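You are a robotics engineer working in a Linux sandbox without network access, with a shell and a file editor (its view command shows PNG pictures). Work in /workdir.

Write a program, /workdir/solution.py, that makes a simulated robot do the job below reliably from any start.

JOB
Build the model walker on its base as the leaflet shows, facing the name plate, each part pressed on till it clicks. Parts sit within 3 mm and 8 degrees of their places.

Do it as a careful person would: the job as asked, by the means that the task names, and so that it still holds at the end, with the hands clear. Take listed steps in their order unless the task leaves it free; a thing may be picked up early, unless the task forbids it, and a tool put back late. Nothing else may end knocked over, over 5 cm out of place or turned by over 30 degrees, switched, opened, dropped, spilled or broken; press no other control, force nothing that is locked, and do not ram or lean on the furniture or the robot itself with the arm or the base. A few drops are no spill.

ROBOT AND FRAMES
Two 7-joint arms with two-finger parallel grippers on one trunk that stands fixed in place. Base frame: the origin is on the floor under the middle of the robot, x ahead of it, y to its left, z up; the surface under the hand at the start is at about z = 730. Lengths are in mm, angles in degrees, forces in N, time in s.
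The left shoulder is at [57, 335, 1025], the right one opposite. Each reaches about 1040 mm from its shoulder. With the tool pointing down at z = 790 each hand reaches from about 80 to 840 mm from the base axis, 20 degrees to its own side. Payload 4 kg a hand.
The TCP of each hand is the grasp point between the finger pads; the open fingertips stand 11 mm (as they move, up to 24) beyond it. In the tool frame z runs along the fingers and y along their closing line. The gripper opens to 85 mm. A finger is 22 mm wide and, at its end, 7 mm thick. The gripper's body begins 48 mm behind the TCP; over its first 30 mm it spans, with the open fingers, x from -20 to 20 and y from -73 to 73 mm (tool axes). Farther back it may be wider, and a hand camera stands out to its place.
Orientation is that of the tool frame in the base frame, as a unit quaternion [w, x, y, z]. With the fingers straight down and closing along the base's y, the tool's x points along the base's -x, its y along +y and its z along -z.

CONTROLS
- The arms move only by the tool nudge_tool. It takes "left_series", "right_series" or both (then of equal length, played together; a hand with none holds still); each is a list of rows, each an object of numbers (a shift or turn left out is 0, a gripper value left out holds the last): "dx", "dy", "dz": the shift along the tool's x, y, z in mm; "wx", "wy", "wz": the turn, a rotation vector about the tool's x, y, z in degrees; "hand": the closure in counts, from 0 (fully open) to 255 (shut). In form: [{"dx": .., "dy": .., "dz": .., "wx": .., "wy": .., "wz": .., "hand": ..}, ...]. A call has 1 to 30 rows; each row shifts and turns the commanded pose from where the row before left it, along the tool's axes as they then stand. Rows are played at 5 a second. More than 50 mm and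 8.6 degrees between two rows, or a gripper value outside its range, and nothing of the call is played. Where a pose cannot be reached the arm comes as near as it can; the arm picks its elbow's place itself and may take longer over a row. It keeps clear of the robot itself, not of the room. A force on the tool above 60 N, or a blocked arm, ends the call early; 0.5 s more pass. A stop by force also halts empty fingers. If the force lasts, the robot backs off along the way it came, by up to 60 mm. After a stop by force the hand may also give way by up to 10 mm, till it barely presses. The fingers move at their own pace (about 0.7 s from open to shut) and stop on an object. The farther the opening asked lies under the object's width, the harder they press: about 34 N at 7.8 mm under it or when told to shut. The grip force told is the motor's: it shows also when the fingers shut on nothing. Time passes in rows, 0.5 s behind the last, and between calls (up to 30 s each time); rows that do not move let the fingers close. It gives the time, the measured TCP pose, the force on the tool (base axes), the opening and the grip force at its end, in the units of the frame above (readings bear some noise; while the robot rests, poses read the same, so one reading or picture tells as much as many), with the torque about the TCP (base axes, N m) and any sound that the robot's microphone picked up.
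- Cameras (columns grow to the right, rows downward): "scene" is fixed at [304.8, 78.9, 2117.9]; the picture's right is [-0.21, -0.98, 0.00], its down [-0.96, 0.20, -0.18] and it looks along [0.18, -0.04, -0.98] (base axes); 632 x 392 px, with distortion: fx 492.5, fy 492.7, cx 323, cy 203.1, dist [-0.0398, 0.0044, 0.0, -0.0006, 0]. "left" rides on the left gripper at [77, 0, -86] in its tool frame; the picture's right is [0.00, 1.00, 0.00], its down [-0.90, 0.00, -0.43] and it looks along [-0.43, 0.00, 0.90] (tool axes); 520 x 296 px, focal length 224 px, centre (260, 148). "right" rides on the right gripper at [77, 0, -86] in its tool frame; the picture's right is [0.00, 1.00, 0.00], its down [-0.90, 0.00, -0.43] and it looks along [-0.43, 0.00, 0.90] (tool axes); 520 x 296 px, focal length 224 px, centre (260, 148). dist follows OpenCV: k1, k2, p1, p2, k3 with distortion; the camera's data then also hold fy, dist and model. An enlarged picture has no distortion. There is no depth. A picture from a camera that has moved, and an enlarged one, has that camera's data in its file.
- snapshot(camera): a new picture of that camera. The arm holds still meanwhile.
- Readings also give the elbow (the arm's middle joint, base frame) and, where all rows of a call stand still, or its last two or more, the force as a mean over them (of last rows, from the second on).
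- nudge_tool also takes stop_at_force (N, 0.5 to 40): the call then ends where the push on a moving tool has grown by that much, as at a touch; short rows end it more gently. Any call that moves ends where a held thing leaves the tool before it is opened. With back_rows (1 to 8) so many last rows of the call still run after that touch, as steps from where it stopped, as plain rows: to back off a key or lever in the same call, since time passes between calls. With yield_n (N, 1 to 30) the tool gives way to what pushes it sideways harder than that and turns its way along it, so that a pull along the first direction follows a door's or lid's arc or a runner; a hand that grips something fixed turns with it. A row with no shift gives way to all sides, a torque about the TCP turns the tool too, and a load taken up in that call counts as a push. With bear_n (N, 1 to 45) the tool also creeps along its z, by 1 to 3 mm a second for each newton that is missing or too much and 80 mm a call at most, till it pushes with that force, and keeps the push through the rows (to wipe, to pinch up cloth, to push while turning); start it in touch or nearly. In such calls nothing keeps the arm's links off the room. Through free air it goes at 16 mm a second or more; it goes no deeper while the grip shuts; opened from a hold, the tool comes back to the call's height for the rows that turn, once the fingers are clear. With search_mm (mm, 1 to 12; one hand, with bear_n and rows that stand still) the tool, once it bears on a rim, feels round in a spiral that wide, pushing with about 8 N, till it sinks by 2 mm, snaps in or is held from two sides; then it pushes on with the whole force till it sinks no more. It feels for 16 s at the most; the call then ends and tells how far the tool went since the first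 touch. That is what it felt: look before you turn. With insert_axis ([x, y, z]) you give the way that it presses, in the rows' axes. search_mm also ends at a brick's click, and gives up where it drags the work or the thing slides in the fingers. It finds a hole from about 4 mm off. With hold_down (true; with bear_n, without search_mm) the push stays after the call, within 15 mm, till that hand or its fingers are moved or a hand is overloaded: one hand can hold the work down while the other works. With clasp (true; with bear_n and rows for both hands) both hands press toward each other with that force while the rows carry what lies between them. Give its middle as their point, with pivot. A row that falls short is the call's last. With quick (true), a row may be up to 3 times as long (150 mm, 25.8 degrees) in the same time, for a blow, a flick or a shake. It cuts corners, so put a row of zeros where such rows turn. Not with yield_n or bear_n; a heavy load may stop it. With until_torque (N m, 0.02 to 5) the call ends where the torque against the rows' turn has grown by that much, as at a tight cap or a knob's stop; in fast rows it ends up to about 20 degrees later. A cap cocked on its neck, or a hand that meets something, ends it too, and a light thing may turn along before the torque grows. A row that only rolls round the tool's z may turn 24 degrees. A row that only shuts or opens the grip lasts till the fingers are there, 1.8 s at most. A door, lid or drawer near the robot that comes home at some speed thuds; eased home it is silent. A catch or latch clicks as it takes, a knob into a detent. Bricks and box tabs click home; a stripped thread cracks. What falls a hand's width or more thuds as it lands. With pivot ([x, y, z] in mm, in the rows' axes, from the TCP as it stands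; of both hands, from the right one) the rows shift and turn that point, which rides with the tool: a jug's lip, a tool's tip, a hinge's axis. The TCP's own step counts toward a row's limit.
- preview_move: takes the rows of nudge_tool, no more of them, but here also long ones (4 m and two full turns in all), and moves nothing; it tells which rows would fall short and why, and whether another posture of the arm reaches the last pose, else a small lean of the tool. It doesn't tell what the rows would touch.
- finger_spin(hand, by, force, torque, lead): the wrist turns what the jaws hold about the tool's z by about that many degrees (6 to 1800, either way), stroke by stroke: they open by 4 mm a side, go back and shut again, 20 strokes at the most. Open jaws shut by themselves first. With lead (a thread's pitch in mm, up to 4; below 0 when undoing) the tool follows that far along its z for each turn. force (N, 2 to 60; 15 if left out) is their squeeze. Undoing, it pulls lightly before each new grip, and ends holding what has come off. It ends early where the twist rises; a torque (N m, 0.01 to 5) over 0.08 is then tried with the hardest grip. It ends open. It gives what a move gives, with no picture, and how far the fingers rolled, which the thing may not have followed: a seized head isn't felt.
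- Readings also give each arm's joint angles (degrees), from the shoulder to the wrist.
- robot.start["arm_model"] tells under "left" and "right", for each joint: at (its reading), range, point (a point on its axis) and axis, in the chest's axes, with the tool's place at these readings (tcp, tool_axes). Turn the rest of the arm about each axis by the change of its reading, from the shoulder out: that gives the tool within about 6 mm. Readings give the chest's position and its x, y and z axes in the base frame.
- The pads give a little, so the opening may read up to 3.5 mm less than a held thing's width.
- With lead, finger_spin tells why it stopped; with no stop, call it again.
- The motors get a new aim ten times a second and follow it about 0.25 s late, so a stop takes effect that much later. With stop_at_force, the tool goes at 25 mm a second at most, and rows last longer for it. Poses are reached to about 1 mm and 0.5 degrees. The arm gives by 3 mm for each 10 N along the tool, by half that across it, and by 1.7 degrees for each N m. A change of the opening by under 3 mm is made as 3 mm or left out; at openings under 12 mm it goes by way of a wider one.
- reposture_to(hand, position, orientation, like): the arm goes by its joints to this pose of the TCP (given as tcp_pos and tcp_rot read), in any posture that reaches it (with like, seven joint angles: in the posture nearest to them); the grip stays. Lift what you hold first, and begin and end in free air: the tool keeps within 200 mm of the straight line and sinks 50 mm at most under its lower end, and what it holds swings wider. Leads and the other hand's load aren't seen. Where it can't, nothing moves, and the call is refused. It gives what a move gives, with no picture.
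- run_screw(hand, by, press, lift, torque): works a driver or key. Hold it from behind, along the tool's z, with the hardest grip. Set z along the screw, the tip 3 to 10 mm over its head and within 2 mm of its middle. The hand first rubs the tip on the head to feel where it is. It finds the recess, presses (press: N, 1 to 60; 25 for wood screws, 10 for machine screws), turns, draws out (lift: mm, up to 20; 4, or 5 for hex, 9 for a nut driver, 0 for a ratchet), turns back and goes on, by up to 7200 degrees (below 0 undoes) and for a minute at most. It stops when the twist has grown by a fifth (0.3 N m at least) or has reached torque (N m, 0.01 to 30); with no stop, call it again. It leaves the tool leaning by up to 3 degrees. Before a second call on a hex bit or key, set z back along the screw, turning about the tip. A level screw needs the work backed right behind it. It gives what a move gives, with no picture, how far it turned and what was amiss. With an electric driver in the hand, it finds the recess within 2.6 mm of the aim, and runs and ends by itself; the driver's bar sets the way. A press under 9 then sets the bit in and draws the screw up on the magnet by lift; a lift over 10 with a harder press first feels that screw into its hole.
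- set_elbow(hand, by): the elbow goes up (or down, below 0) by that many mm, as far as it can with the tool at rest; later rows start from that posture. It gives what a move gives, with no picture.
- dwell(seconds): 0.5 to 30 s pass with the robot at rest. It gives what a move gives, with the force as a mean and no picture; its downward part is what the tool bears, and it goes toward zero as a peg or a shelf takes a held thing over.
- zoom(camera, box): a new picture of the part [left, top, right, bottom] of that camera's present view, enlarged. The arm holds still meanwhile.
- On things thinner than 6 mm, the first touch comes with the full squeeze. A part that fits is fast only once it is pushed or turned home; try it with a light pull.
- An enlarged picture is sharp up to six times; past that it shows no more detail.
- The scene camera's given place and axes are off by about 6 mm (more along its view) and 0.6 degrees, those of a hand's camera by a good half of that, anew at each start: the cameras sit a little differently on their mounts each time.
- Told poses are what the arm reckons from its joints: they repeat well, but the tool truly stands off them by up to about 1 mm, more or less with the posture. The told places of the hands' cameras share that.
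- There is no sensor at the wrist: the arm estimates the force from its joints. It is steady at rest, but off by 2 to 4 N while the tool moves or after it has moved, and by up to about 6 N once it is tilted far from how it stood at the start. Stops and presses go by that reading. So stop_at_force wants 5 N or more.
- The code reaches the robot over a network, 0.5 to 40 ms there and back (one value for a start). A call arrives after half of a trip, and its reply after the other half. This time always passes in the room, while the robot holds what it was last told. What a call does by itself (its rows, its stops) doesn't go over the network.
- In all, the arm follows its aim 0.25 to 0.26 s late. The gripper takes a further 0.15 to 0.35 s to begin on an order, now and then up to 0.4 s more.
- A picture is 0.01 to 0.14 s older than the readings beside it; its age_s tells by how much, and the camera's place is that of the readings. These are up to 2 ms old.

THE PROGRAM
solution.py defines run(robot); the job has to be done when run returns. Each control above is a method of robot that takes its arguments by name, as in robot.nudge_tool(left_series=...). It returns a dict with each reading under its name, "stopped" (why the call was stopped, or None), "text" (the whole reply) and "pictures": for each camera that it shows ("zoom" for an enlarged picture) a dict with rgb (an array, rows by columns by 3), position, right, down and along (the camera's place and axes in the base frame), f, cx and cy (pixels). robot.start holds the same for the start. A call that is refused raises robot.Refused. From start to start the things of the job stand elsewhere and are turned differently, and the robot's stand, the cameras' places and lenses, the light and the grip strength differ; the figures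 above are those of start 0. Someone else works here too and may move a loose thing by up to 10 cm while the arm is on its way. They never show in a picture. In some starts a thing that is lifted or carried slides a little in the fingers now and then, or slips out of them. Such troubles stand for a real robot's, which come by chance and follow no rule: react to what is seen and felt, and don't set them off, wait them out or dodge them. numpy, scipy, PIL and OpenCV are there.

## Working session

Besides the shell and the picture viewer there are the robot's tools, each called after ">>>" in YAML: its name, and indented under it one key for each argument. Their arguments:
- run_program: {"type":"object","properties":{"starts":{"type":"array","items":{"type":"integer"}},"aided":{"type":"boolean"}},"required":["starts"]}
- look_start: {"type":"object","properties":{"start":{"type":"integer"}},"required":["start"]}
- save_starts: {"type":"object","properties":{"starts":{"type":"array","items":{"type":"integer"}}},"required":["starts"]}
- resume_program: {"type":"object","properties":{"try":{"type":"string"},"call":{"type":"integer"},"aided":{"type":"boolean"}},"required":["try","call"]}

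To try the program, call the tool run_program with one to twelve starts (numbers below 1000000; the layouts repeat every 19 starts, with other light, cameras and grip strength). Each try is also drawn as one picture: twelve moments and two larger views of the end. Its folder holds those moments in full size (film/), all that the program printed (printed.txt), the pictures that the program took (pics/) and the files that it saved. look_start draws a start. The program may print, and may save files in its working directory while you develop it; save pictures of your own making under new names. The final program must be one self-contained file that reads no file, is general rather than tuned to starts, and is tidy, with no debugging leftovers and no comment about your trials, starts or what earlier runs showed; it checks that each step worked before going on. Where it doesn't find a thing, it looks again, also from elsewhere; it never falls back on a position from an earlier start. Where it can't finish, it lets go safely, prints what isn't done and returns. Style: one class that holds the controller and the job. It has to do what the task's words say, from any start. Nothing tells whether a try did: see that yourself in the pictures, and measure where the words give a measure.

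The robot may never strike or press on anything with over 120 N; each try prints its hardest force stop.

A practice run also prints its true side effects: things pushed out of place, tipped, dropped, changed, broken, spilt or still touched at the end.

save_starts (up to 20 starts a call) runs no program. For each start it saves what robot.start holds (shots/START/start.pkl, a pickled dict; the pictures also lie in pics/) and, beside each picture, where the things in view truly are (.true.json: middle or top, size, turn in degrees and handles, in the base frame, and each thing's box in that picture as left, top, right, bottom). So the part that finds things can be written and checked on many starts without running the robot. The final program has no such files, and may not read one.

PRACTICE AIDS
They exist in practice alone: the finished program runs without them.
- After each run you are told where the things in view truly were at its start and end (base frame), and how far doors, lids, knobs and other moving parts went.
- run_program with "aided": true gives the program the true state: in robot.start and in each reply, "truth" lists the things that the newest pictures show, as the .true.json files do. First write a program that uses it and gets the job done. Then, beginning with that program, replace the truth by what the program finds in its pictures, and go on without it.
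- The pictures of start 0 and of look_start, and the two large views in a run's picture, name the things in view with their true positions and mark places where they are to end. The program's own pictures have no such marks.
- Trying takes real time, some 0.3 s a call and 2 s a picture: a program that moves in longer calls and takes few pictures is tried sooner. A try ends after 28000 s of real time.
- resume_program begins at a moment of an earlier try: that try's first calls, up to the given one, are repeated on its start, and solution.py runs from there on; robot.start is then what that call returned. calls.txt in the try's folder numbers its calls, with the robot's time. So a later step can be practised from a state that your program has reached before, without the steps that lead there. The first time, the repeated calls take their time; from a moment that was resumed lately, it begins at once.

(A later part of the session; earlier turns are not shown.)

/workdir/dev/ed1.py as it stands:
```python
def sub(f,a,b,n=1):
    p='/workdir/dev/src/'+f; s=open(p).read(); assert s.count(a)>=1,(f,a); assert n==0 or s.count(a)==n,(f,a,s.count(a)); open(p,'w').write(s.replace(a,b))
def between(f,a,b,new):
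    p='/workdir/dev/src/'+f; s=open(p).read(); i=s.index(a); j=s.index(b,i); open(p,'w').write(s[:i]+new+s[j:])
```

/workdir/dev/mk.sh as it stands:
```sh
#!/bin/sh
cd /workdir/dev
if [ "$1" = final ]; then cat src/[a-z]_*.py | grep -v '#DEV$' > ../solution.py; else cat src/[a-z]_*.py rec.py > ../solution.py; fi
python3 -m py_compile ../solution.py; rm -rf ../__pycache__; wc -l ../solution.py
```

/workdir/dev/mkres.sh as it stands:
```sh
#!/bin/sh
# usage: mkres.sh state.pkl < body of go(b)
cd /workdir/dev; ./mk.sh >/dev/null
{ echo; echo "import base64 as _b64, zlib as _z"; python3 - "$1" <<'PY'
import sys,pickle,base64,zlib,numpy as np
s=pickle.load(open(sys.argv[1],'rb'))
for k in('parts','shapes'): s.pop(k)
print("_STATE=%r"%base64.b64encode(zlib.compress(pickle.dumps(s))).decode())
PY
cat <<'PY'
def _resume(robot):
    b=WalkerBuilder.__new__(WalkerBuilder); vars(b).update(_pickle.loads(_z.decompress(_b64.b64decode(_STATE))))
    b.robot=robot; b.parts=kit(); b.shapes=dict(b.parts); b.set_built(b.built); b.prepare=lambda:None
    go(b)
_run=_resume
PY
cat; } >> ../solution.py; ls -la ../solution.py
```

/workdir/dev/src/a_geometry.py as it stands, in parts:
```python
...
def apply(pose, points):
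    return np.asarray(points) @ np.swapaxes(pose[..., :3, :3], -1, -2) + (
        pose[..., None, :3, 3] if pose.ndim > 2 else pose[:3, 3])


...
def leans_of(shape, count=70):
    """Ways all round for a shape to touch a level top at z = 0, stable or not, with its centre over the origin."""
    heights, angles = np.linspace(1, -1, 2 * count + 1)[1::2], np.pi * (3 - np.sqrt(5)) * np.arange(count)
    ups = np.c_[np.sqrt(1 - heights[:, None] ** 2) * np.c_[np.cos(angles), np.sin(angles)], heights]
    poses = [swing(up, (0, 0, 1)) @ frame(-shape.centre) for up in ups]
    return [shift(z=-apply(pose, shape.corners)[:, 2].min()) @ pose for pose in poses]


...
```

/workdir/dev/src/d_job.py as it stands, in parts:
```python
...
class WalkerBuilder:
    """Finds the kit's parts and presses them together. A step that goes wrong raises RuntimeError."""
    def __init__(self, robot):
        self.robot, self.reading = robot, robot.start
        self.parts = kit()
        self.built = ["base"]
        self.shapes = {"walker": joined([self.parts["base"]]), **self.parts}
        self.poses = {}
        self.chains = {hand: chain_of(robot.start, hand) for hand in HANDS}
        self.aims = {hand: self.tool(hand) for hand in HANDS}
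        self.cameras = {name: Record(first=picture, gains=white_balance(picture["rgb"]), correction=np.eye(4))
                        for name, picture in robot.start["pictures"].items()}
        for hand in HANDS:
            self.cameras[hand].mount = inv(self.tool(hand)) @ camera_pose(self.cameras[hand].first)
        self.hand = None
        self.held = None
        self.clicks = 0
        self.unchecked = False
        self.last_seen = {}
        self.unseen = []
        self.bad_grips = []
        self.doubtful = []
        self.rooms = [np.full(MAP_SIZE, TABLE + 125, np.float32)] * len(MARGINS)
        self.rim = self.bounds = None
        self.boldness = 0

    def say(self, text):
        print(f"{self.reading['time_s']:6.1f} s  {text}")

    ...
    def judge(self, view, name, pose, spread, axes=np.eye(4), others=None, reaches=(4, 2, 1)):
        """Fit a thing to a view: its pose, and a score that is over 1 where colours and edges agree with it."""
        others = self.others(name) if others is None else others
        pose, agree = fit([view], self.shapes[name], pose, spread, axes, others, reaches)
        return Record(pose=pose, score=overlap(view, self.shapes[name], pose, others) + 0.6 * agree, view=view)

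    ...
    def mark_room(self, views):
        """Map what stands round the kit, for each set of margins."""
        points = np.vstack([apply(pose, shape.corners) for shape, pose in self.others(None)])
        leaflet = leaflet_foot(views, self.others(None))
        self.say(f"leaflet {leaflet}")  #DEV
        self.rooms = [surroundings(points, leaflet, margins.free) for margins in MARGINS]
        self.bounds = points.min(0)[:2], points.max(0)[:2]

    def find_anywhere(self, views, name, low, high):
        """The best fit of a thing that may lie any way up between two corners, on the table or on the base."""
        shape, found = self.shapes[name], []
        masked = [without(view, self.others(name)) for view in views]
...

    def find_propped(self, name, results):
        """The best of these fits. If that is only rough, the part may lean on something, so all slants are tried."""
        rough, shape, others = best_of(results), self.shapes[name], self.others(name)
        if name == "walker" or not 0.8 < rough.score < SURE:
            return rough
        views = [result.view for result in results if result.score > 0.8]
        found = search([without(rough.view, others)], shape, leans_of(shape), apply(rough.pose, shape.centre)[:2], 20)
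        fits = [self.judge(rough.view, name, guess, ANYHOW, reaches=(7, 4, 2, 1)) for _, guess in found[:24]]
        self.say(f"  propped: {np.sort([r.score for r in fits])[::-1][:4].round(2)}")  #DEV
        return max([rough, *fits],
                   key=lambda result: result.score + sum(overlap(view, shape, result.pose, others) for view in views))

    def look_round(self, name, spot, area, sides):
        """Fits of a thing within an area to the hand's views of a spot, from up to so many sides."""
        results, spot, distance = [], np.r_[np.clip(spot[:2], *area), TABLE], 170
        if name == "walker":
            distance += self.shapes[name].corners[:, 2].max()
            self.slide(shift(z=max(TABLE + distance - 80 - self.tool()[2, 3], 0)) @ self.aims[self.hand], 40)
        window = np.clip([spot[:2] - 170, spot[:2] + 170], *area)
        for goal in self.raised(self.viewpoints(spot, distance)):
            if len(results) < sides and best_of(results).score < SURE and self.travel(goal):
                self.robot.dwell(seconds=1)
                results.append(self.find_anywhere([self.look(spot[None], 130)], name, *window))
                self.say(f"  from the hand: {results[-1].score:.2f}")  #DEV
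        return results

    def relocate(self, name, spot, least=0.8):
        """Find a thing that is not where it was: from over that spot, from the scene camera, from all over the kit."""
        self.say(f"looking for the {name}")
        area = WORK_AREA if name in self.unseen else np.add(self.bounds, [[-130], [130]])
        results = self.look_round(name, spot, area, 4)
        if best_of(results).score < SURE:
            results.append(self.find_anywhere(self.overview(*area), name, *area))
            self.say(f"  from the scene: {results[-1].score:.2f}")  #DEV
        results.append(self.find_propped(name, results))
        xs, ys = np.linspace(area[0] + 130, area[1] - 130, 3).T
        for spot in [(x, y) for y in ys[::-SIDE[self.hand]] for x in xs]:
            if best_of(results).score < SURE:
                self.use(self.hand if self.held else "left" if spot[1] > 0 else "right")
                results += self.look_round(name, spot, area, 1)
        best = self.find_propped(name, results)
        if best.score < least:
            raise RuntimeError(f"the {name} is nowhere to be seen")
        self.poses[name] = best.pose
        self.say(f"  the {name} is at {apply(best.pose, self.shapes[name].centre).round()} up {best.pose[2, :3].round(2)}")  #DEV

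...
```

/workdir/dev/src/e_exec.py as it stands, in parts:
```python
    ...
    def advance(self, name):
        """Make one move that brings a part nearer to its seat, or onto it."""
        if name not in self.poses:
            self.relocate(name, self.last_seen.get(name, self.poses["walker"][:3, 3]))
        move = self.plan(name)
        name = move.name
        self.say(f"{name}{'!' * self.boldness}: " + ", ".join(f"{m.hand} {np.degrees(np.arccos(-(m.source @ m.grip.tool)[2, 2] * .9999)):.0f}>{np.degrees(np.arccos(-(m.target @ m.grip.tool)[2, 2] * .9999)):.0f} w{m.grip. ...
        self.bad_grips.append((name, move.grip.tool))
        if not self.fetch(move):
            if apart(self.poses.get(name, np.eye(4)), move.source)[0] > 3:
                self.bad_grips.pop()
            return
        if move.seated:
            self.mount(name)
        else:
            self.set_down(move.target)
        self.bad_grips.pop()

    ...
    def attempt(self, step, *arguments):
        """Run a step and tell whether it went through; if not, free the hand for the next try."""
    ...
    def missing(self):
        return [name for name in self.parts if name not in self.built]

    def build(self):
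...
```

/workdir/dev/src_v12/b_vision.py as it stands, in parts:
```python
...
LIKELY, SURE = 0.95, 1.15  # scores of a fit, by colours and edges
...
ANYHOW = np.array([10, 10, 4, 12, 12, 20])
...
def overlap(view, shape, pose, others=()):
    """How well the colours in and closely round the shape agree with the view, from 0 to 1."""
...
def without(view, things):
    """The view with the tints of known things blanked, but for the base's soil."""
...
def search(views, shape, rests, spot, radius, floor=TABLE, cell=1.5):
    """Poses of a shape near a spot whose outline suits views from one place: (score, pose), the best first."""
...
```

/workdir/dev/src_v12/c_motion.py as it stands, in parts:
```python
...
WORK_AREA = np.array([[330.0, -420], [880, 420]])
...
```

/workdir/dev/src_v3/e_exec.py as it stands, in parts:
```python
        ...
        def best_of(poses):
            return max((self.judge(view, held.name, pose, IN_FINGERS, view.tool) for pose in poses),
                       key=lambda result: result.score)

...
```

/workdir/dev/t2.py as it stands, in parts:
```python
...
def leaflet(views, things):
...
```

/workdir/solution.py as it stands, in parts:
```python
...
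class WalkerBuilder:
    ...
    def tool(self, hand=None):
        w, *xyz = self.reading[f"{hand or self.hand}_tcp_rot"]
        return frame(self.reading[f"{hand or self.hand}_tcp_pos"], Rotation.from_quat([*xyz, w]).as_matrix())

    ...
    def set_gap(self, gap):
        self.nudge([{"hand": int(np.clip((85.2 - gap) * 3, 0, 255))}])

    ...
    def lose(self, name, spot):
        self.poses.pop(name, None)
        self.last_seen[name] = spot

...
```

```bash
cd /workdir/dev; awk '$1>=372 && $1<=1000' ../runs/042_start4011/say.txt | grep -v "square\|from the hand" | cut -c1-130 | head -60
```

```text
 385.8 s    closer torso 1.32 [1.5 2.7]
 385.8 s    closer lamp arm 1.34 [1.1 2.8]
 385.8 s    closer head 1.47 [3.8 4.8]
 385.8 s    closer straight leg 0.96 [2.7 1. ]
 385.8 s  torso: left 15>15 w76.2, left 15>15 w43.1
 405.5 s    sight 1.43 moved [0.4 0.2]
 406.8 s    sight 1.43 moved [0.3 0.2]
 411.4 s    gap 76.0 of 76.2, force 36.7 off [ 0.4 -0.   0.   0.1  0.   0.1]
 413.2 s  trouble: the torso slipped out of the fingers
 414.3 s  straight leg: left 13>13 w17, left 32>60 w17
 422.4 s    sight 1.00 moved [26.9 15.2]
 437.4 s    closer lamp arm 1.46 [4.2 5.4]
 437.4 s    closer head 1.49 [0.2 0.4]
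 437.4 s    closer straight leg 1.04 [4.1 7.8]
 437.4 s  lamp arm: left 18>18 w16, left 42>30 w22
 458.6 s    sight 1.45 moved [1.1 0.5]
 459.9 s    sight 1.46 moved [0.8 0.4]
 464.3 s    gap 16.0 of 16, force 37.0 off [ 0.1 -0.6  0.3  0.  -0.1  0.1]
 467.0 s    held 1.36 1.37 fast changed [ 0.2  0.1  0.1  0.   0.  -0. ]
 471.7 s  straight leg: left 32>60 w17
 482.0 s    sight 1.03 moved [  3.7 172.2]
 482.0 s  straight leg: right 32>60 w17
 500.7 s    sight 0.89 moved [ 21.6 162.9]
 500.7 s  looking for the straight leg
 504.3 s    the straight leg is at [495. 124. 741.] up [ 1.   -0.01 -0.06]
 504.3 s  straight leg: right 48>45 w18, left 15>15 w18
 516.5 s    sight 1.43 moved [1.4 0.4]
 517.7 s    sight 1.45 moved [0.6 0.3]
 522.2 s    gap 18.0 of 18, force 36.9 off [ 0.1  0.3 -0.  -0.3  0.2  0.2]
 526.2 s    held 1.44 1.46 fast changed [-0.4  0.7 -0.1 -0.1 -0.   0.1]
 531.8 s  straight leg: left 15>15 w18
 547.3 s    sight 1.33 moved [1.9 1.6]
 548.7 s    sight 1.44 moved [0.4 0.6]
 552.2 s    gap 18.0 of 18, force 37.0 off [ 0.   0.4 -0.  -0.1  0.1  0.1]
 555.5 s  trouble: the straight leg slipped out of the fingers
 556.6 s  looking for the straight leg
 611.3 s    from the scene: 0.73
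 657.3 s  trouble: the hand fell short of its pose
 658.5 s  looking for the straight leg
 709.5 s    from the scene: 0.74
 802.4 s    the straight leg is at [664. 167. 746.] up [-0.01 -0.93 -0.36]
 834.7 s    closer lamp arm 1.49 [5.  3.1]
 834.7 s    closer straight leg 0.70 [26.  43.2]
 834.7 s  looking for the straight leg
 874.4 s    from the scene: 0.74
 961.6 s    the straight leg is at [664. 167. 746.] up [-0.01 -0.93 -0.36]
 961.6 s  straight leg!: left 9>9 w17, left 51>60 w17, left 15>15 w17
 986.6 s    sight 0.87 moved [ 25.8 167.1]
 986.6 s  looking for the straight leg
```

View /workdir/runs/042_start4011/film.png

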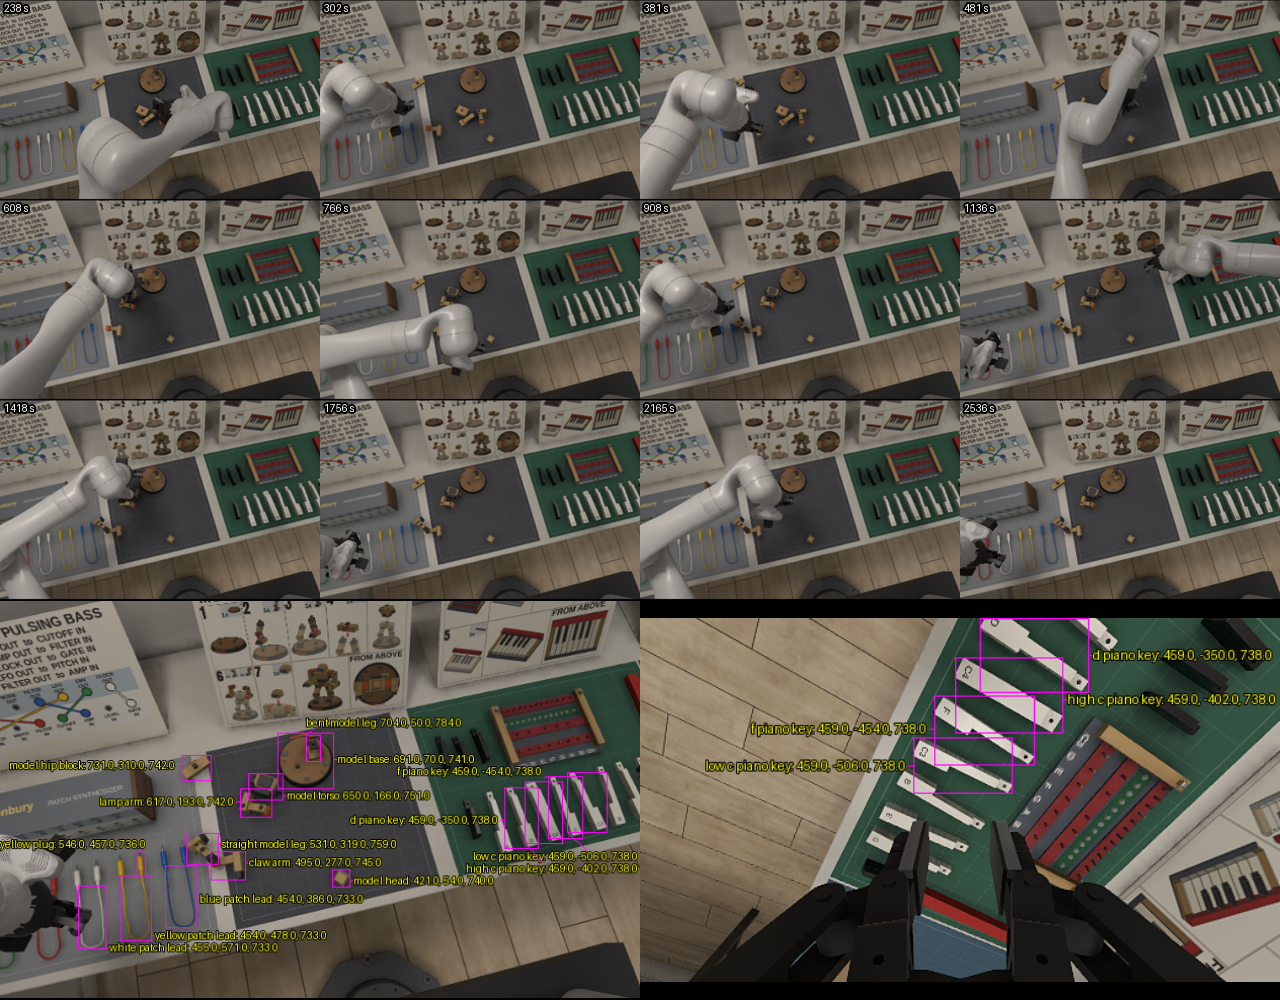

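```bash
cd /workdir/dev; sed -n '/^def surroundings/,/^def /p' src/c_motion.py; sed -n 1,16p src/c_motion.py; grep -n "last_seen\|self.lose" src/*.py; awk '$1>=556 && $1<=803' ../runs/042_start4011/say.txt | grep "from the" | awk '{printf "%s ",$NF}'
```

```text
def surroundings(points, leaflet, spare):
    """A height map of what may stand round the kit: leaflets behind it and other work on both sides.

    Where nothing is known, things are taken to begin that spare distance from the kit's outermost points.
    """
    xs, ys = [np.arange(size) + corner for size, corner in zip(MAP_SIZE, MAP_CORNER)]
    rim = points[ConvexHull(points[:, :2]).vertices]
    beside = abs(ys[:, None] - rim[:, 1])
    back = (rim[:, 0] + spare - 0.1 * beside).max(1)
    if leaflet:
        foot = np.maximum(leaflet.x + leaflet.slope * (ys - leaflet.span.mean()), (rim[:, 0] + 5 - beside / 2).max(1))
        back = np.where(abs(ys - leaflet.span.mean()) < np.ptp(leaflet.span) / 2 + 70, foot, back)
    aside = np.maximum(rim[:, 1].min() - ys, ys - rim[:, 1].max()) - spare
    return (TABLE + np.maximum(np.clip((xs[:, None] - back) * 2, 0, 290),
                               np.clip((aside - 20) * 1.2, 0, 125))).astype(np.float32)


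def routes(start, goal, heights, points):
# ---------------------------------------------------------------- hands, arms and the room

SIDE = {"left": 1, "right": -1}
SHOULDER, UPPER_ARM, FOREARM, WRIST = np.array([60.0, 330, 1025]), 421.0, 314.0, 310.0
READY = np.array([-20.0, 24, -45, 95, 19, 69, 0])
PARKED = np.array([-60.0, 24, -55, 98, 21, 69, 100])
DRAWN_BACK = [np.array([swung, 12.0, -61, 111, 12, 64, 100]) for swung in (-93, -113, -133, -153)]
WORK_AREA = np.array([[330.0, -420], [880, 420]])
MAP_CORNER, MAP_SIZE = np.array([150, -700]), np.array([900, 1400])
LINE_OF_SIGHT = np.array([-0.62, 0, 0.785])
CLOSING = {"x": turn("z", 90), "y": np.eye(4), "z": turn("x", 90)}

# From cautious to bold: the mm taken to be free round the kit, those kept from loose parts by the fingers and from
# all things by the rest of the hand, and those by which the fingers open wider than a part.
MARGINS = [Record(free=5, fingers=5, hand=9, slack=16), Record(free=50, fingers=2, hand=7, slack=8),
           Record(free=50, fingers=1, hand=2, slack=6)]
src/d_job.py:22:        self.last_seen = {}
src/d_job.py:62:            self.lose(name, self.tool()[:3, 3])
src/d_job.py:228:        self.last_seen[name] = spot
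src/e_exec.py:53:                self.lose(name, apply(before, piece.centre))
src/e_exec.py:497:            self.relocate(name, self.last_seen.get(name, self.poses["walker"][:3, 3]))
1.04 1.09 1.10 0.83 0.73 0.52 0.95 0.86 0.76 0.78 0.79 0.74 0.49 0.95 0.96 0.00 0.79 0.89 0.00 0.00 0.84 
```

```bash
cd /workdir/dev; cat > ed18.py <<'E'
exec(open('ed1.py').read())
between('d_job.py','    def find_propped(self, name, results):','    def look_round(','''    def find_propped(self, name, results):
        """Fits at any slant of a part that may lean on something, at up to three spots where these fit only roughly."""
        shape, others, spots, slanted = self.shapes[name], self.others(name), [], []
        rough = sorted((result for result in results if result.score > 0.65), key=lambda result: -result.score)

        def merit(result):
            return result.score + sum(overlap(other.view, shape, result.pose, others) for other in rough)

        for result in rough * (name != "walker"):
            spot = apply(result.pose, shape.centre)[:2]
            if best_of(rough + slanted).score < SURE and len(spots) < 3 and all(norm(spot - at) > 50 for at in spots):
                spots.append(spot)
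                found = search([without(result.view, others)], shape, leans_of(shape), spot, 20)
                fits = [self.judge(result.view, name, guess, ANYHOW, reaches=(7, 4, 2, 1)) for _, guess in found[:24]]
                slanted.append(max([result, *fits], key=merit))
                self.say(f"  propped at {spot.round()}: {result.score:.2f} > {slanted[-1].score:.2f}")  #DEV
        return slanted

''')
sub('d_job.py','results.append(self.find_propped(name, results))','results += self.find_propped(name, results)')
sub('d_job.py','best = self.find_propped(name, results)','best = best_of(results + self.find_propped(name, results))')
sub('d_job.py','''        area = WORK_AREA if name in self.unseen else np.add(self.bounds, [[-130], [130]])
''','''        area = WORK_AREA if name in self.unseen else self.haunt
''')
sub('d_job.py','''        self.bounds = points.min(0)[:2], points.max(0)[:2]
''','''        self.bounds = points.min(0)[:2], points.max(0)[:2]
        self.haunt = np.add(self.bounds, [[-130], [130]])
        if leaflet:
            self.haunt[1, 0] = max(self.bounds[1][0], leaflet.x + abs(leaflet.slope) * np.ptp(leaflet.span) / 2)
''')
sub('d_job.py','self.haunt','self.search_area',0)
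sub('d_job.py','''            self.search_area[1, 0] = max(self.bounds[1][0], leaflet.x + abs(leaflet.slope) * np.ptp(leaflet.span) / 2)
''','''            foot = leaflet.x + abs(leaflet.slope) * np.ptp(leaflet.span) / 2
            self.search_area[1, 0] = max(self.bounds[1][0], foot)
''')
sub('d_job.py','self.rim = self.bounds = None','self.rim = self.bounds = self.search_area = None')
sub('d_job.py','''"""Map what stands round the kit, for each set of margins."""''','''"""Map what stands round the kit, for each set of margins, and where lost parts may get to."""''')
sub('d_job.py','self.last_seen = {}','self.lost = {}')
sub('d_job.py','self.last_seen[name] = spot','self.lost[name] = spot')
sub('e_exec.py','''        if name not in self.poses:
            self.relocate(name, self.last_seen.get(name, self.poses["walker"][:3, 3]))
''','''        while self.lost:
            self.attempt(self.relocate, *self.lost.popitem())
        if name not in self.poses:
            self.relocate(name, self.poses["walker"][:3, 3])
''')
E
python3 ed18.py; ./mk.sh; awk 'length>120 && !/#DEV/' src/*.py; grep -h "leaflet" ../runs/040_start40*/say.txt | sed 's/np.float64//g; s/namespace//' | awk 'NR%2==0' | cut -c1-130; for r in 039_start2017 039_start2005; do grep -A16 "looking for the claw" ../runs/$r/say.txt | grep "from the" | awk '{printf "%s ",$NF}'; echo; done
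```

```text
1976 ../solution.py
  90.4 s  leaflet (span=array([-184.8121446,  213.1878554]), x=(840.0185393188426), slope=(-0.12999999999999995))
  85.6 s  leaflet (span=array([-307.98977703,  100.01022297]), x=(876.3369670625634), slope=(0.020000000000000184))
  88.3 s  leaflet (span=array([-150.20505495,  255.79494505]), x=(823.2002731035776), slope=(-0.01999999999999985))
  81.6 s  leaflet (span=array([-116.70200743,  253.29799257]), x=(877.4677091061187), slope=(0.010000000000000175))
  89.6 s  leaflet (span=array([-111.53426775,  218.46573225]), x=(852.661421413817), slope=(-0.11999999999999994))
  91.9 s  leaflet (span=array([-117.61042693,  288.38957307]), x=(867.3044691454982), slope=(0.06000000000000022))
  95.0 s  leaflet (span=array([-230.45137513,  149.54862487]), x=(824.1319699387668), slope=(0.010000000000000175))
  92.2 s  leaflet (span=array([-256.82942214,  111.17057786]), x=(861.2826543213919), slope=(-0.0799999999999999))
  63.5 s  leaflet (span=array([-262.81980121,  141.18019879]), x=(849.3998867657498), slope=(-0.04999999999999988))
   7.8 s  leaflet (span=array([-204.89055416,  187.10944584]), x=(877.2738816794056), slope=(-0.009999999999999842))
   7.2 s  leaflet (span=array([-248.99711416,  155.00288584]), x=(801.5225984354705), slope=(1.6653345369377348e-16))
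   7.0 s  leaflet (span=array([-86.58343884, 213.41656116]), x=(789.3307174679273), slope=(0.0400000000000002))
0.11 0.00 0.00 0.00 0.73 0.00 0.00 0.86 0.00 0.00 0.75 0.05 0.07 0.78 
0.10 0.07 0.24 0.06 0.77 0.27 0.51 0.60 0.00 0.00 0.81 0.00 0.00 0.80 
```

```bash
cd /workdir/dev; python3 - <<'E'
exec(open('ed1.py').read())
sub('e_exec.py','''        while self.lost:
            self.attempt(self.relocate, *self.lost.popitem())
''','''        for other in self.missing():
            if other in self.lost:
                self.attempt(self.relocate, other, self.lost.pop(other))
''')
E
./mkres.sh st4011.pkl <<'E'
def go(b):
    b.lost={'straight leg':b.last_seen['straight leg']}
    b.search_area=np.add(b.bounds,[[-130],[130]]); b.search_area[1,0]=max(b.bounds[1][0],795)
    b.find_propped=lambda name,results: [] if b.reading['time_s']<390 else WalkerBuilder.find_propped(b,name,results)
    b.missing=lambda: [n for n in list(b.parts)[:5] if n not in b.built]
    b.build()
E
```

```text
-rw-r--r-- 1 agent agent 1758459 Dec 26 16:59 ../solution.py
```

>>> resume_program:
  try: "040_start4011"
  call: 156

```text
start 4011: the program ran to its end; ended at 542 s after 231 calls; force stops 0; side effects: none; picture: runs/043_start4011/film.png
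truly, at the start (base frame, mm): model base middle [691.0, 70.0, 741.0], turned 92.0 degrees; bent model leg middle [433.0, -26.0, 740.0], turned 173.0 degrees; straight model leg middle [685.0, 200.0, 740.0], turned 152.0 degrees; model hip block middle [731.0, 310.0, 742.0], turned 115.0 degrees; model torso middle [554.0, 144.0, 755.0], turned 52.0 degrees; claw arm middle [500.0, 276.0, 745.0], turned 76.0 degrees; lamp arm middle [516.0, 62.0, 742.0], turned -3.0 degrees; model head middle [421.0, 54.0, 740.0], turned 45.0 degrees; black piano key middle [477.0, -246.0, 744.0], turned -93.0 degrees; black piano key middle [637.0, -231.0, 744.0], turned -93.0 degrees; black piano key middle [627.0, -273.0, 744.0], turned -86.0 degrees; a piano key middle [459.0, -298.0, 738.0], turned -92.0 degrees; black piano key middle [637.0, -319.0, 744.0], turned -88.0 degrees; d piano key middle [459.0, -350.0, 738.0], turned -89.0 degrees; blue plug middle [546.0, 365.0, 736.0], turned -90.0 degrees; blue patch lead middle [454.0, 386.0, 733.0]
truly, at the end (base frame, mm): model base middle [690.0, 70.0, 741.0], turned 92.0 degrees; bent model leg middle [703.0, 50.0, 784.0], turned 92.0 degrees; straight model leg middle [679.0, 91.0, 783.0], turned 92.0 degrees; model hip block middle [691.0, 71.0, 827.0], turned 92.0 degrees; model torso middle [687.0, 71.0, 856.0], turned 93.0 degrees; claw arm middle [500.0, 276.0, 745.0], turned 76.0 degrees; lamp arm middle [516.0, 62.0, 742.0], turned -3.0 degrees; model head middle [421.0, 54.0, 740.0], turned 45.0 degrees; f piano key middle [459.0, -454.0, 738.0], turned -92.0 degrees; low c piano key middle [459.0, -506.0, 738.0], turned -87.0 degrees; yellow patch lead middle [454.0, 478.0, 733.0]; high c piano key middle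 [459.0, -402.0, 738.0], turned -87.0 degrees; blue patch lead middle [454.0, 386.0, 733.0]; white patch lead middle [455.0, 571.0, 733.0]; d piano key middle [459.0, -350.0, 738.0], turned -89.0 degrees; yellow plug middle [546.0, 457.0, 736.0], turned -90.0 degrees
 239.5 s  looking for the straight leg
 362.0 s  looking for the straight leg
 541.8 s  the walker is built
```

```bash
cd /workdir/dev; awk '$1>=239 && $1<=440' ../runs/043_start4011/say.txt | grep -v "square" | cut -c1-130 | tail -n +6 | head -36; awk '$1<=110' ../runs/040_start4008/say.txt | cut -c1-120
```

```text
 274.4 s    from the scene: 0.98
 290.3 s    from the hand: 0.50
 296.0 s    from the hand: 0.66
 304.1 s    from the hand: 0.07
 311.0 s    from the hand: 0.95
 315.6 s    from the hand: 0.93
 320.4 s    from the hand: 0.00
 331.4 s    from the hand: 0.00
 334.8 s    from the hand: 0.00
 337.8 s    from the hand: 0.30
 337.8 s    the straight leg is at [525. 144. 749.] up [-0.01  1.   -0.03]
 362.0 s    closer torso 1.34 [1.6 2.8]
 362.0 s    closer claw arm 1.45 [2.5 4.2]
 362.0 s    closer lamp arm 1.31 [1.2 2.9]
 362.0 s    closer straight leg 0.93 [12.4 34.8]
 362.0 s  looking for the straight leg
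 365.0 s    from the hand: 0.93
 372.1 s    from the hand: 1.12
 378.9 s    from the hand: 1.03
 385.1 s    from the hand: 0.96
 393.4 s    from the scene: 1.01
 393.4 s    propped at [517. 136.]: 1.12 > 1.27
 393.4 s    the straight leg is at [517. 129. 761.] up [0.12 0.86 0.49]
 393.4 s  straight leg!: left 31>30 w17
 429.6 s    sight 1.46 moved [3.4 0.8]
 431.0 s    sight 1.47 moved [0.6 0.3]
 434.7 s    gap 16.8 of 17, force 36.7 off [ 0.3 -0.3  0.2 -0.  -0.2 -0. ]
 438.2 s    walker 1.43 changed [-0.1 -0.5 -0.   0.   0.   0.2]
 438.2 s    held 1.40 1.42 fast changed [-0.7  0.9 -0.5 -0.   0.   0. ]
   6.3 s  leaflet namespace(span=array([-262.78271543,  141.21728457]), x=np.float64(848.7827549304549), slope=np.float6
  54.6 s  left camera is off by [-2.1 -2.2 -0.8 -0.   1.  -0.4], edges agree 0.29
  54.6 s  trouble: the views of the base do not agree
  63.5 s  leaflet namespace(span=array([-262.81980121,  141.18019879]), x=np.float64(849.3998867657498), slope=np.float6
```

```bash
cd /workdir/dev; cat > hook_drop.py <<'E'

_play=WalkerBuilder.play; _travel=WalkerBuilder.travel; _dropped=set(); _rng=[]
def _t(self,goal):
    self._travelling=True
    try: return _travel(self,goal)
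    finally: self._travelling=False
def _p(self,poses,**o):
    if not _rng: _rng.append(np.random.default_rng(int(self.cameras['scene'].first['rgb'].sum())))
    if getattr(self,'_travelling',0) and self.held and self.held.name not in _dropped and self.held.name not in self.built and len(poses)>4:
        name=self.held.name; _dropped.add(name)
        _play(self,poses[:max(2,int(len(poses)*_rng[0].uniform(.25,.9)))])
        w=self.held.width; self.held=None; self.set_gap(min(w+14,85)); self.lose(name,self.tool()[:3,3])
        self.say(f"  dropped at {self.tool()[:3,3].round()}")
        raise RuntimeError(f"DROP {name}")
    _play(self,poses,**o)
WalkerBuilder.play=_p; WalkerBuilder.travel=_t
def _say2(self,text):
    t=f"{self.reading['time_s']:6.1f} s  {text}"
    open('say.txt','a').write(t+'\n')
    if str(text).startswith(('trouble','not done','the walker is','heard')) and 'DROP' not in text and 'thud' not in text: print(t[:90])
WalkerBuilder.say=_say2
E
./mk.sh; cat hook_drop.py >> ../solution.py
```

```text
1977 ../solution.py
```

>>> run_program:
  starts: [4012,4013,4014,4015,4016,4017,4018,4019]

```text
start 4012: the program ran to its end; ended at 877 s after 744 calls; force stops 0; side effects: none; picture: runs/044_start4012/film.png
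truly, at the start (base frame, mm): model base middle [606.0, 84.0, 741.0], turned 73.0 degrees; bent model leg middle [653.0, -193.0, 740.0], turned 75.0 degrees; straight model leg middle [749.0, 110.0, 740.0], turned -125.0 degrees; model hip block middle [406.0, -38.0, 742.0], turned 148.0 degrees; model torso middle [518.0, -72.0, 755.0], turned -15.0 degrees; claw arm middle [623.0, -82.0, 745.0], turned 168.0 degrees; lamp arm middle [727.0, -25.0, 742.0], turned -95.0 degrees; model head middle [433.0, -191.0, 740.0], turned 35.0 degrees; black piano key middle [478.0, -346.0, 744.0], turned -93.0 degrees; blue plug middle [546.0, 265.0, 736.0], turned -90.0 degrees; blue patch lead middle [454.0, 286.0, 733.0]; blue plug middle [546.0, 307.0, 736.0], turned -90.0 degrees; black piano key middle [638.0, -331.0, 744.0], turned -93.0 degrees; a piano key middle [459.0, -398.0, 738.0], turned -92.0 degrees; yellow plug middle [546.0, 357.0, 736.0], turned -90.0 degrees; black piano key middle [628.0, -373.0, 744.0], turned -86.0 degrees
truly, at the end (base frame, mm): model base middle [606.0, 83.0, 741.0], turned 72.0 degrees; bent model leg middle [612.0, 59.0, 784.0], turned 71.0 degrees; straight model leg middle [603.0, 106.0, 784.0], turned 72.0 degrees; model hip block middle [608.0, 83.0, 827.0], turned 72.0 degrees; model torso middle [604.0, 85.0, 856.0], turned 72.0 degrees; claw arm middle [608.0, 40.0, 843.0], turned 72.0 degrees; lamp arm middle [631.0, 120.0, 843.0], turned 73.0 degrees; model head middle [608.0, 84.0, 883.0], turned 73.0 degrees; d piano key middle [459.0, -450.0, 738.0], turned -89.0 degrees; high c piano key middle [459.0, -502.0, 738.0], turned -87.0 degrees; white patch lead middle [454.0, 471.0, 733.0]; a piano key middle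 [459.0, -398.0, 738.0], turned -92.0 degrees; f piano key middle [459.0, -554.0, 738.0], turned -92.0 degrees; yellow patch lead middle [454.0, 378.0, 733.0]; black piano key middle [478.0, -346.0, 744.0], turned -93.0 degrees; white plug middle [546.0, 491.0, 736.0], turned -90.0 degrees
 433.3 s  trouble: the torso slipped out of the fingers
 641.0 s  trouble: the claw arm slipped out of the fingers
 877.3 s  the walker is built

start 4013: the program ran to its end; ended at 724 s after 595 calls; force stops 0; side effects: none; picture: runs/044_start4013/film.png
truly, at the start (base frame, mm): model base middle [446.0, -52.0, 741.0], turned 76.0 degrees; bent model leg middle [488.0, 139.0, 740.0], turned -23.0 degrees; straight model leg middle [696.0, 150.0, 740.0], turned -139.0 degrees; model hip block middle [588.0, -121.0, 742.0], turned 106.0 degrees; model torso middle [664.0, -35.0, 755.0], turned 103.0 degrees; claw arm middle [710.0, 57.0, 745.0], turned 167.0 degrees; lamp arm middle [510.0, 318.0, 742.0], turned -172.0 degrees; model head middle [609.0, 121.0, 740.0], turned 142.0 degrees; black piano key middle [477.0, -196.0, 744.0], turned -93.0 degrees; black piano key middle [637.0, -181.0, 744.0], turned -93.0 degrees; black piano key middle [627.0, -223.0, 744.0], turned -86.0 degrees; a piano key middle [459.0, -248.0, 738.0], turned -92.0 degrees; blue plug middle [546.0, 415.0, 736.0], turned -90.0 degrees; black piano key middle [637.0, -269.0, 744.0], turned -88.0 degrees; blue patch lead middle [454.0, 436.0, 733.0]; blue plug middle [546.0, 457.0, 736.0], turned -90.0 degrees
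truly, at the end (base frame, mm): model base middle [455.0, -120.0, 741.0], turned 74.0 degrees; bent model leg middle [461.0, -144.0, 784.0], turned 74.0 degrees; straight model leg middle [451.0, -97.0, 784.0], turned 74.0 degrees; model hip block middle [456.0, -120.0, 827.0], turned 74.0 degrees; model torso middle [452.0, -118.0, 856.0], turned 74.0 degrees; claw arm middle [457.0, -163.0, 843.0], turned 75.0 degrees; lamp arm middle [478.0, -82.0, 843.0], turned 75.0 degrees; model head middle [456.0, -119.0, 883.0], turned 75.0 degrees; low c piano key middle [459.0, -456.0, 738.0], turned -87.0 degrees; blue patch lead middle [454.0, 436.0, 733.0]; f piano key middle [459.0, -404.0, 738.0], turned -92.0 degrees; yellow patch lead middle [454.0, 528.0, 733.0]; high c piano key middle [459.0, -352.0, 738.0], turned -87.0 degrees; blue plug middle [546.0, 457.0, 736.0], turned -90.0 degrees; yellow plug middle [546.0, 507.0, 736.0], turned -90.0 degrees; blue plug middle [546.0, 415.0, 736.0], turned -90.0 degrees
 723.8 s  the walker is built

start 4014: the program ran to its end; ended at 831 s after 653 calls; force stops 0; side effects: none; picture: runs/044_start4014/film.png
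truly, at the start (base frame, mm): model base middle [674.0, -19.0, 741.0], turned -175.0 degrees; bent model leg middle [640.0, -158.0, 740.0], turned -15.0 degrees; straight model leg middle [618.0, 145.0, 740.0], turned 99.0 degrees; model hip block middle [530.0, -47.0, 742.0], turned -132.0 degrees; model torso middle [500.0, -138.0, 755.0], turned 36.0 degrees; claw arm middle [529.0, 68.0, 745.0], turned -121.0 degrees; lamp arm middle [432.0, 35.0, 742.0], turned 149.0 degrees; model head middle [509.0, 178.0, 740.0], turned -21.0 degrees; blue patch lead middle [454.0, 286.0, 733.0]; black piano key middle [477.0, -346.0, 744.0], turned -93.0 degrees; blue plug middle [546.0, 265.0, 736.0], turned -90.0 degrees; blue plug middle [546.0, 307.0, 736.0], turned -90.0 degrees; yellow patch lead middle [454.0, 378.0, 733.0]; a piano key middle [459.0, -398.0, 738.0], turned -92.0 degrees; yellow plug middle [546.0, 357.0, 736.0], turned -90.0 degrees; black piano key middle [637.0, -331.0, 744.0], turned -93.0 degrees
truly, at the end (base frame, mm): model base middle [676.0, -18.0, 741.0], turned -174.0 degrees; bent model leg middle [695.0, -3.0, 784.0], turned -176.0 degrees; straight model leg middle [656.0, -30.0, 784.0], turned -175.0 degrees; model hip block middle [675.0, -16.0, 826.0], turned -175.0 degrees; model torso middle [676.0, -21.0, 855.0], turned -173.0 degrees; claw arm middle [715.0, 1.0, 843.0], turned -173.0 degrees; lamp arm middle [633.0, -11.0, 843.0], turned -174.0 degrees; model head middle [675.0, -17.0, 882.0], turned -174.0 degrees; d piano key middle [459.0, -450.0, 738.0], turned -89.0 degrees; high c piano key middle [459.0, -502.0, 738.0], turned -87.0 degrees; white patch lead middle [455.0, 471.0, 733.0]; a piano key middle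 [459.0, -398.0, 738.0], turned -92.0 degrees; f piano key middle [459.0, -554.0, 738.0], turned -92.0 degrees; yellow patch lead middle [454.0, 378.0, 733.0]; white plug middle [546.0, 491.0, 736.0], turned -90.0 degrees; white plug middle [546.0, 449.0, 736.0], turned -90.0 degrees
 830.7 s  the walker is built

start 4015: the program ran to its end; ended at 789 s after 630 calls; force stops 0; side effects: none; picture: runs/044_start4015/film.png
truly, at the start (base frame, mm): model base middle [610.0, 111.0, 741.0], turned -99.0 degrees; bent model leg middle [457.0, 46.0, 740.0], turned -28.0 degrees; straight model leg middle [728.0, 117.0, 740.0], turned -103.0 degrees; model hip block middle [487.0, 159.0, 742.0], turned 124.0 degrees; model torso middle [640.0, -111.0, 755.0], turned -179.0 degrees; claw arm middle [487.0, 249.0, 745.0], turned -109.0 degrees; lamp arm middle [615.0, 280.0, 742.0], turned -130.0 degrees; model head middle [739.0, 296.0, 740.0], turned -67.0 degrees; black piano key middle [478.0, -246.0, 744.0], turned -93.0 degrees; black piano key middle [638.0, -231.0, 744.0], turned -93.0 degrees; black piano key middle [628.0, -273.0, 744.0], turned -86.0 degrees; blue patch lead middle [454.0, 386.0, 733.0]; blue plug middle [546.0, 365.0, 736.0], turned -90.0 degrees; a piano key middle [459.0, -298.0, 738.0], turned -92.0 degrees; blue plug middle [546.0, 407.0, 736.0], turned -90.0 degrees; black piano key middle [638.0, -319.0, 744.0], turned -88.0 degrees
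truly, at the end (base frame, mm): model base middle [610.0, 111.0, 741.0], turned -99.0 degrees; bent model leg middle [601.0, 134.0, 784.0], turned -99.0 degrees; straight model leg middle [617.0, 89.0, 784.0], turned -99.0 degrees; model hip block middle [609.0, 112.0, 827.0], turned -100.0 degrees; model torso middle [613.0, 111.0, 856.0], turned -98.0 degrees; claw arm middle [602.0, 155.0, 843.0], turned -98.0 degrees; lamp arm middle [592.0, 73.0, 843.0], turned -100.0 degrees; model head middle [609.0, 112.0, 883.0], turned -100.0 degrees; f piano key middle [459.0, -454.0, 738.0], turned -92.0 degrees; low c piano key middle [459.0, -506.0, 738.0], turned -87.0 degrees; yellow patch lead middle [454.0, 478.0, 733.0]; high c piano key middle [459.0, -402.0, 738.0], turned -87.0 degrees; blue patch lead middle [454.0, 386.0, 733.0]; white patch lead middle [454.0, 571.0, 733.0]; yellow plug middle [546.0, 457.0, 736.0], turned -90.0 degrees; d piano key middle [459.0, -350.0, 738.0], turned -89.0 degrees
 208.9 s  trouble: the straight leg slipped out of the fingers
 232.7 s  trouble: the straight leg slipped out of the fingers
 476.4 s  trouble: the torso has swung round in the fingers
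 788.7 s  the walker is built

start 4016: the program ran to its end; ended at 771 s after 652 calls; force stops 0; side effects: none; picture: runs/044_start4016/film.png
truly, at the start (base frame, mm): model base middle [578.0, 2.0, 741.0], turned -77.0 degrees; bent model leg middle [567.0, -161.0, 740.0], turned 6.0 degrees; straight model leg middle [715.0, 136.0, 740.0], turned -65.0 degrees; model hip block middle [623.0, 220.0, 742.0], turned -156.0 degrees; model torso middle [702.0, -141.0, 755.0], turned -60.0 degrees; claw arm middle [432.0, -1.0, 745.0], turned 61.0 degrees; lamp arm middle [432.0, 153.0, 742.0], turned 63.0 degrees; model head middle [431.0, -84.0, 740.0], turned 75.0 degrees; blue plug middle [546.0, 265.0, 736.0], turned -90.0 degrees; blue patch lead middle [454.0, 286.0, 733.0]; blue plug middle [546.0, 307.0, 736.0], turned -90.0 degrees; yellow plug middle [546.0, 357.0, 736.0], turned -90.0 degrees; yellow patch lead middle [454.0, 378.0, 733.0]; yellow plug middle [546.0, 399.0, 736.0], turned -90.0 degrees; black piano key middle [477.0, -346.0, 744.0], turned -93.0 degrees; black piano key middle [637.0, -331.0, 744.0], turned -93.0 degrees
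truly, at the end (base frame, mm): model base middle [579.0, 2.0, 741.0], turned -77.0 degrees; bent model leg middle [562.0, 20.0, 784.0], turned -75.0 degrees; straight model leg middle [593.0, -15.0, 784.0], turned -78.0 degrees; model hip block middle [577.0, 3.0, 827.0], turned -78.0 degrees; model torso middle [581.0, 4.0, 856.0], turned -78.0 degrees; claw arm middle [556.0, 41.0, 843.0], turned -77.0 degrees; lamp arm middle [576.0, -40.0, 843.0], turned -79.0 degrees; model head middle [578.0, 3.0, 883.0], turned -78.0 degrees; d piano key middle [459.0, -450.0, 738.0], turned -89.0 degrees; high c piano key middle [459.0, -502.0, 738.0], turned -87.0 degrees; white patch lead middle [455.0, 471.0, 733.0]; a piano key middle [459.0, -398.0, 738.0], turned -92.0 degrees; f piano key middle [459.0, -554.0, 738.0], turned -92.0 degrees; yellow patch lead middle [454.0, 378.0, 733.0]; white plug middle [546.0, 491.0, 736.0], turned -90.0 degrees; white plug middle [546.0, 449.0, 736.0], turned -90.0 degrees
 771.2 s  the walker is built

start 4017: the program ran to its end; ended at 938 s after 713 calls; force stops 0; side effects: none; picture: runs/044_start4017/film.png
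truly, at the start (base frame, mm): model base middle [591.0, 95.0, 741.0], turned -57.0 degrees; bent model leg middle [534.0, -61.0, 740.0], turned 160.0 degrees; straight model leg middle [748.0, 213.0, 740.0], turned 61.0 degrees; model hip block middle [418.0, -158.0, 742.0], turned -103.0 degrees; model torso middle [731.0, -173.0, 755.0], turned -57.0 degrees; claw arm middle [627.0, -238.0, 745.0], turned -125.0 degrees; lamp arm middle [753.0, 59.0, 742.0], turned -35.0 degrees; model head middle [449.0, 21.0, 740.0], turned 157.0 degrees; yellow plug middle [546.0, 357.0, 736.0], turned -90.0 degrees; blue plug middle [546.0, 307.0, 736.0], turned -90.0 degrees; yellow plug middle [546.0, 399.0, 736.0], turned -90.0 degrees; blue plug middle [546.0, 265.0, 736.0], turned -90.0 degrees; yellow patch lead middle [454.0, 378.0, 733.0]; blue patch lead middle [454.0, 286.0, 733.0]; white plug middle [546.0, 449.0, 736.0], turned -90.0 degrees; patch synth middle [681.0, 470.0, 780.0], turned -90.0 degrees
truly, at the end (base frame, mm): model base middle [593.0, 96.0, 741.0], turned -58.0 degrees; bent model leg middle [571.0, 107.0, 784.0], turned -58.0 degrees; straight model leg middle [612.0, 83.0, 784.0], turned -59.0 degrees; model hip block middle [592.0, 95.0, 827.0], turned -59.0 degrees; model torso middle [596.0, 97.0, 856.0], turned -58.0 degrees; claw arm middle [560.0, 124.0, 843.0], turned -58.0 degrees; lamp arm middle [606.0, 54.0, 843.0], turned -57.0 degrees; model head middle [593.0, 96.0, 883.0], turned -59.0 degrees; d piano key middle [459.0, -450.0, 738.0], turned -89.0 degrees; high c piano key middle [459.0, -502.0, 738.0], turned -87.0 degrees; a piano key middle [459.0, -398.0, 738.0], turned -92.0 degrees; f piano key middle [459.0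, -554.0, 738.0], turned -92.0 degrees; black piano key middle [477.0, -346.0, 744.0], turned -93.0 degrees; low c piano key middle [459.0, -606.0, 738.0], turned -87.0 degrees; blue patch lead middle [454.0, 286.0, 733.0]; black piano key middle [637.0, -419.0, 744.0], turned -88.0 degrees
 399.5 s  trouble: the torso slipped out of the fingers
 735.2 s  trouble: the lamp arm has shifted too far in the fingers
 937.7 s  the walker is built

start 4018: the program ran to its end; ended at 821 s after 658 calls; force stops 0; side effects: none; picture: runs/044_start4018/film.png
truly, at the start (base frame, mm): model base middle [649.0, 1.0, 741.0], turned 89.0 degrees; bent model leg middle [478.0, -88.0, 740.0], turned 151.0 degrees; straight model leg middle [543.0, 177.0, 740.0], turned 171.0 degrees; model hip block middle [380.0, 189.0, 742.0], turned -94.0 degrees; model torso middle [693.0, -259.0, 755.0], turned 53.0 degrees; claw arm middle [432.0, -216.0, 745.0], turned 168.0 degrees; lamp arm middle [482.0, -4.0, 742.0], turned 170.0 degrees; model head middle [762.0, 163.0, 740.0], turned -136.0 degrees; black piano key middle [478.0, -346.0, 744.0], turned -93.0 degrees; blue plug middle [546.0, 265.0, 736.0], turned -90.0 degrees; blue patch lead middle [454.0, 286.0, 733.0]; blue plug middle [546.0, 307.0, 736.0], turned -90.0 degrees; black piano key middle [638.0, -331.0, 744.0], turned -93.0 degrees; yellow plug middle [546.0, 357.0, 736.0], turned -90.0 degrees; black piano key middle [628.0, -373.0, 744.0], turned -86.0 degrees; a piano key middle [459.0, -398.0, 738.0], turned -92.0 degrees
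truly, at the end (base frame, mm): model base middle [650.0, 1.0, 741.0], turned 90.0 degrees; bent model leg middle [663.0, -20.0, 784.0], turned 91.0 degrees; straight model leg middle [640.0, 22.0, 784.0], turned 88.0 degrees; model hip block middle [651.0, 0.0, 827.0], turned 90.0 degrees; model torso middle [647.0, 0.0, 856.0], turned 89.0 degrees; claw arm middle [664.0, -42.0, 843.0], turned 89.0 degrees; lamp arm middle [662.0, 42.0, 843.0], turned 91.0 degrees; model head middle [651.0, 0.0, 883.0], turned 90.0 degrees; d piano key middle [459.0, -450.0, 738.0], turned -89.0 degrees; high c piano key middle [459.0, -502.0, 738.0], turned -87.0 degrees; white patch lead middle [454.0, 471.0, 733.0]; a piano key middle [459.0, -398.0, 738.0], turned -92.0 degrees; f piano key middle [459.0, -554.0, 738.0], turned -92.0 degrees; yellow patch lead middle [454.0, 378.0, 733.0]; black piano key middle [478.0, -346.0, 744.0], turned -93.0 degrees; white plug middle [546.0, 491.0, 736.0], turned -90.0 degrees
 666.3 s  trouble: the lamp arm slipped out of the fingers
 820.8 s  the walker is built

start 4019: the program ran to its end; ended at 1089 s after 885 calls; force stops 0; side effects: none; picture: runs/044_start4019/film.png
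truly, at the start (base frame, mm): model base middle [673.0, 186.0, 741.0], turned -123.0 degrees; bent model leg middle [547.0, -165.0, 740.0], turned -99.0 degrees; straight model leg middle [736.0, 37.0, 740.0], turned -121.0 degrees; model hip block middle [730.0, -76.0, 742.0], turned -179.0 degrees; model torso middle [671.0, -149.0, 755.0], turned -90.0 degrees; claw arm middle [542.0, -32.0, 745.0], turned 116.0 degrees; lamp arm middle [495.0, 109.0, 742.0], turned 85.0 degrees; model head middle [437.0, 209.0, 740.0], turned 132.0 degrees; yellow plug middle [596.0, 407.0, 736.0], turned -90.0 degrees; blue plug middle [596.0, 357.0, 736.0], turned -90.0 degrees; yellow plug middle [596.0, 449.0, 736.0], turned -90.0 degrees; yellow patch lead middle [504.0, 428.0, 733.0]; blue plug middle [596.0, 315.0, 736.0], turned -90.0 degrees; blue patch lead middle [504.0, 336.0, 733.0]; white plug middle [596.0, 499.0, 736.0], turned -90.0 degrees; white patch lead middle [504.0, 521.0, 733.0]
truly, at the end (base frame, mm): model base middle [678.0, 185.0, 741.0], turned -127.0 degrees; bent model leg middle [681.0, 210.0, 784.0], turned -128.0 degrees; straight model leg middle [674.0, 163.0, 784.0], turned -127.0 degrees; model hip block middle [677.0, 187.0, 827.0], turned -128.0 degrees; model torso middle [680.0, 185.0, 856.0], turned -125.0 degrees; claw arm middle [690.0, 229.0, 843.0], turned -126.0 degrees; lamp arm middle [645.0, 159.0, 843.0], turned -126.0 degrees; model head middle [677.0, 187.0, 883.0], turned -126.0 degrees; f piano key middle [509.0, -504.0, 738.0], turned -92.0 degrees; high c piano key middle [509.0, -452.0, 738.0], turned -87.0 degrees; d piano key middle [509.0, -400.0, 738.0], turned -89.0 degrees; yellow patch lead middle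 [504.0, 428.0, 733.0]; white patch lead middle [504.0, 521.0, 733.0]; low c piano key middle [509.0, -556.0, 738.0], turned -87.0 degrees; a piano key middle [509.0, -348.0, 738.0], turned -92.0 degrees; blue patch lead middle [504.0, 336.0, 733.0]
  80.1 s  trouble: the views of the base do not agree
1089.1 s  the walker is built
```

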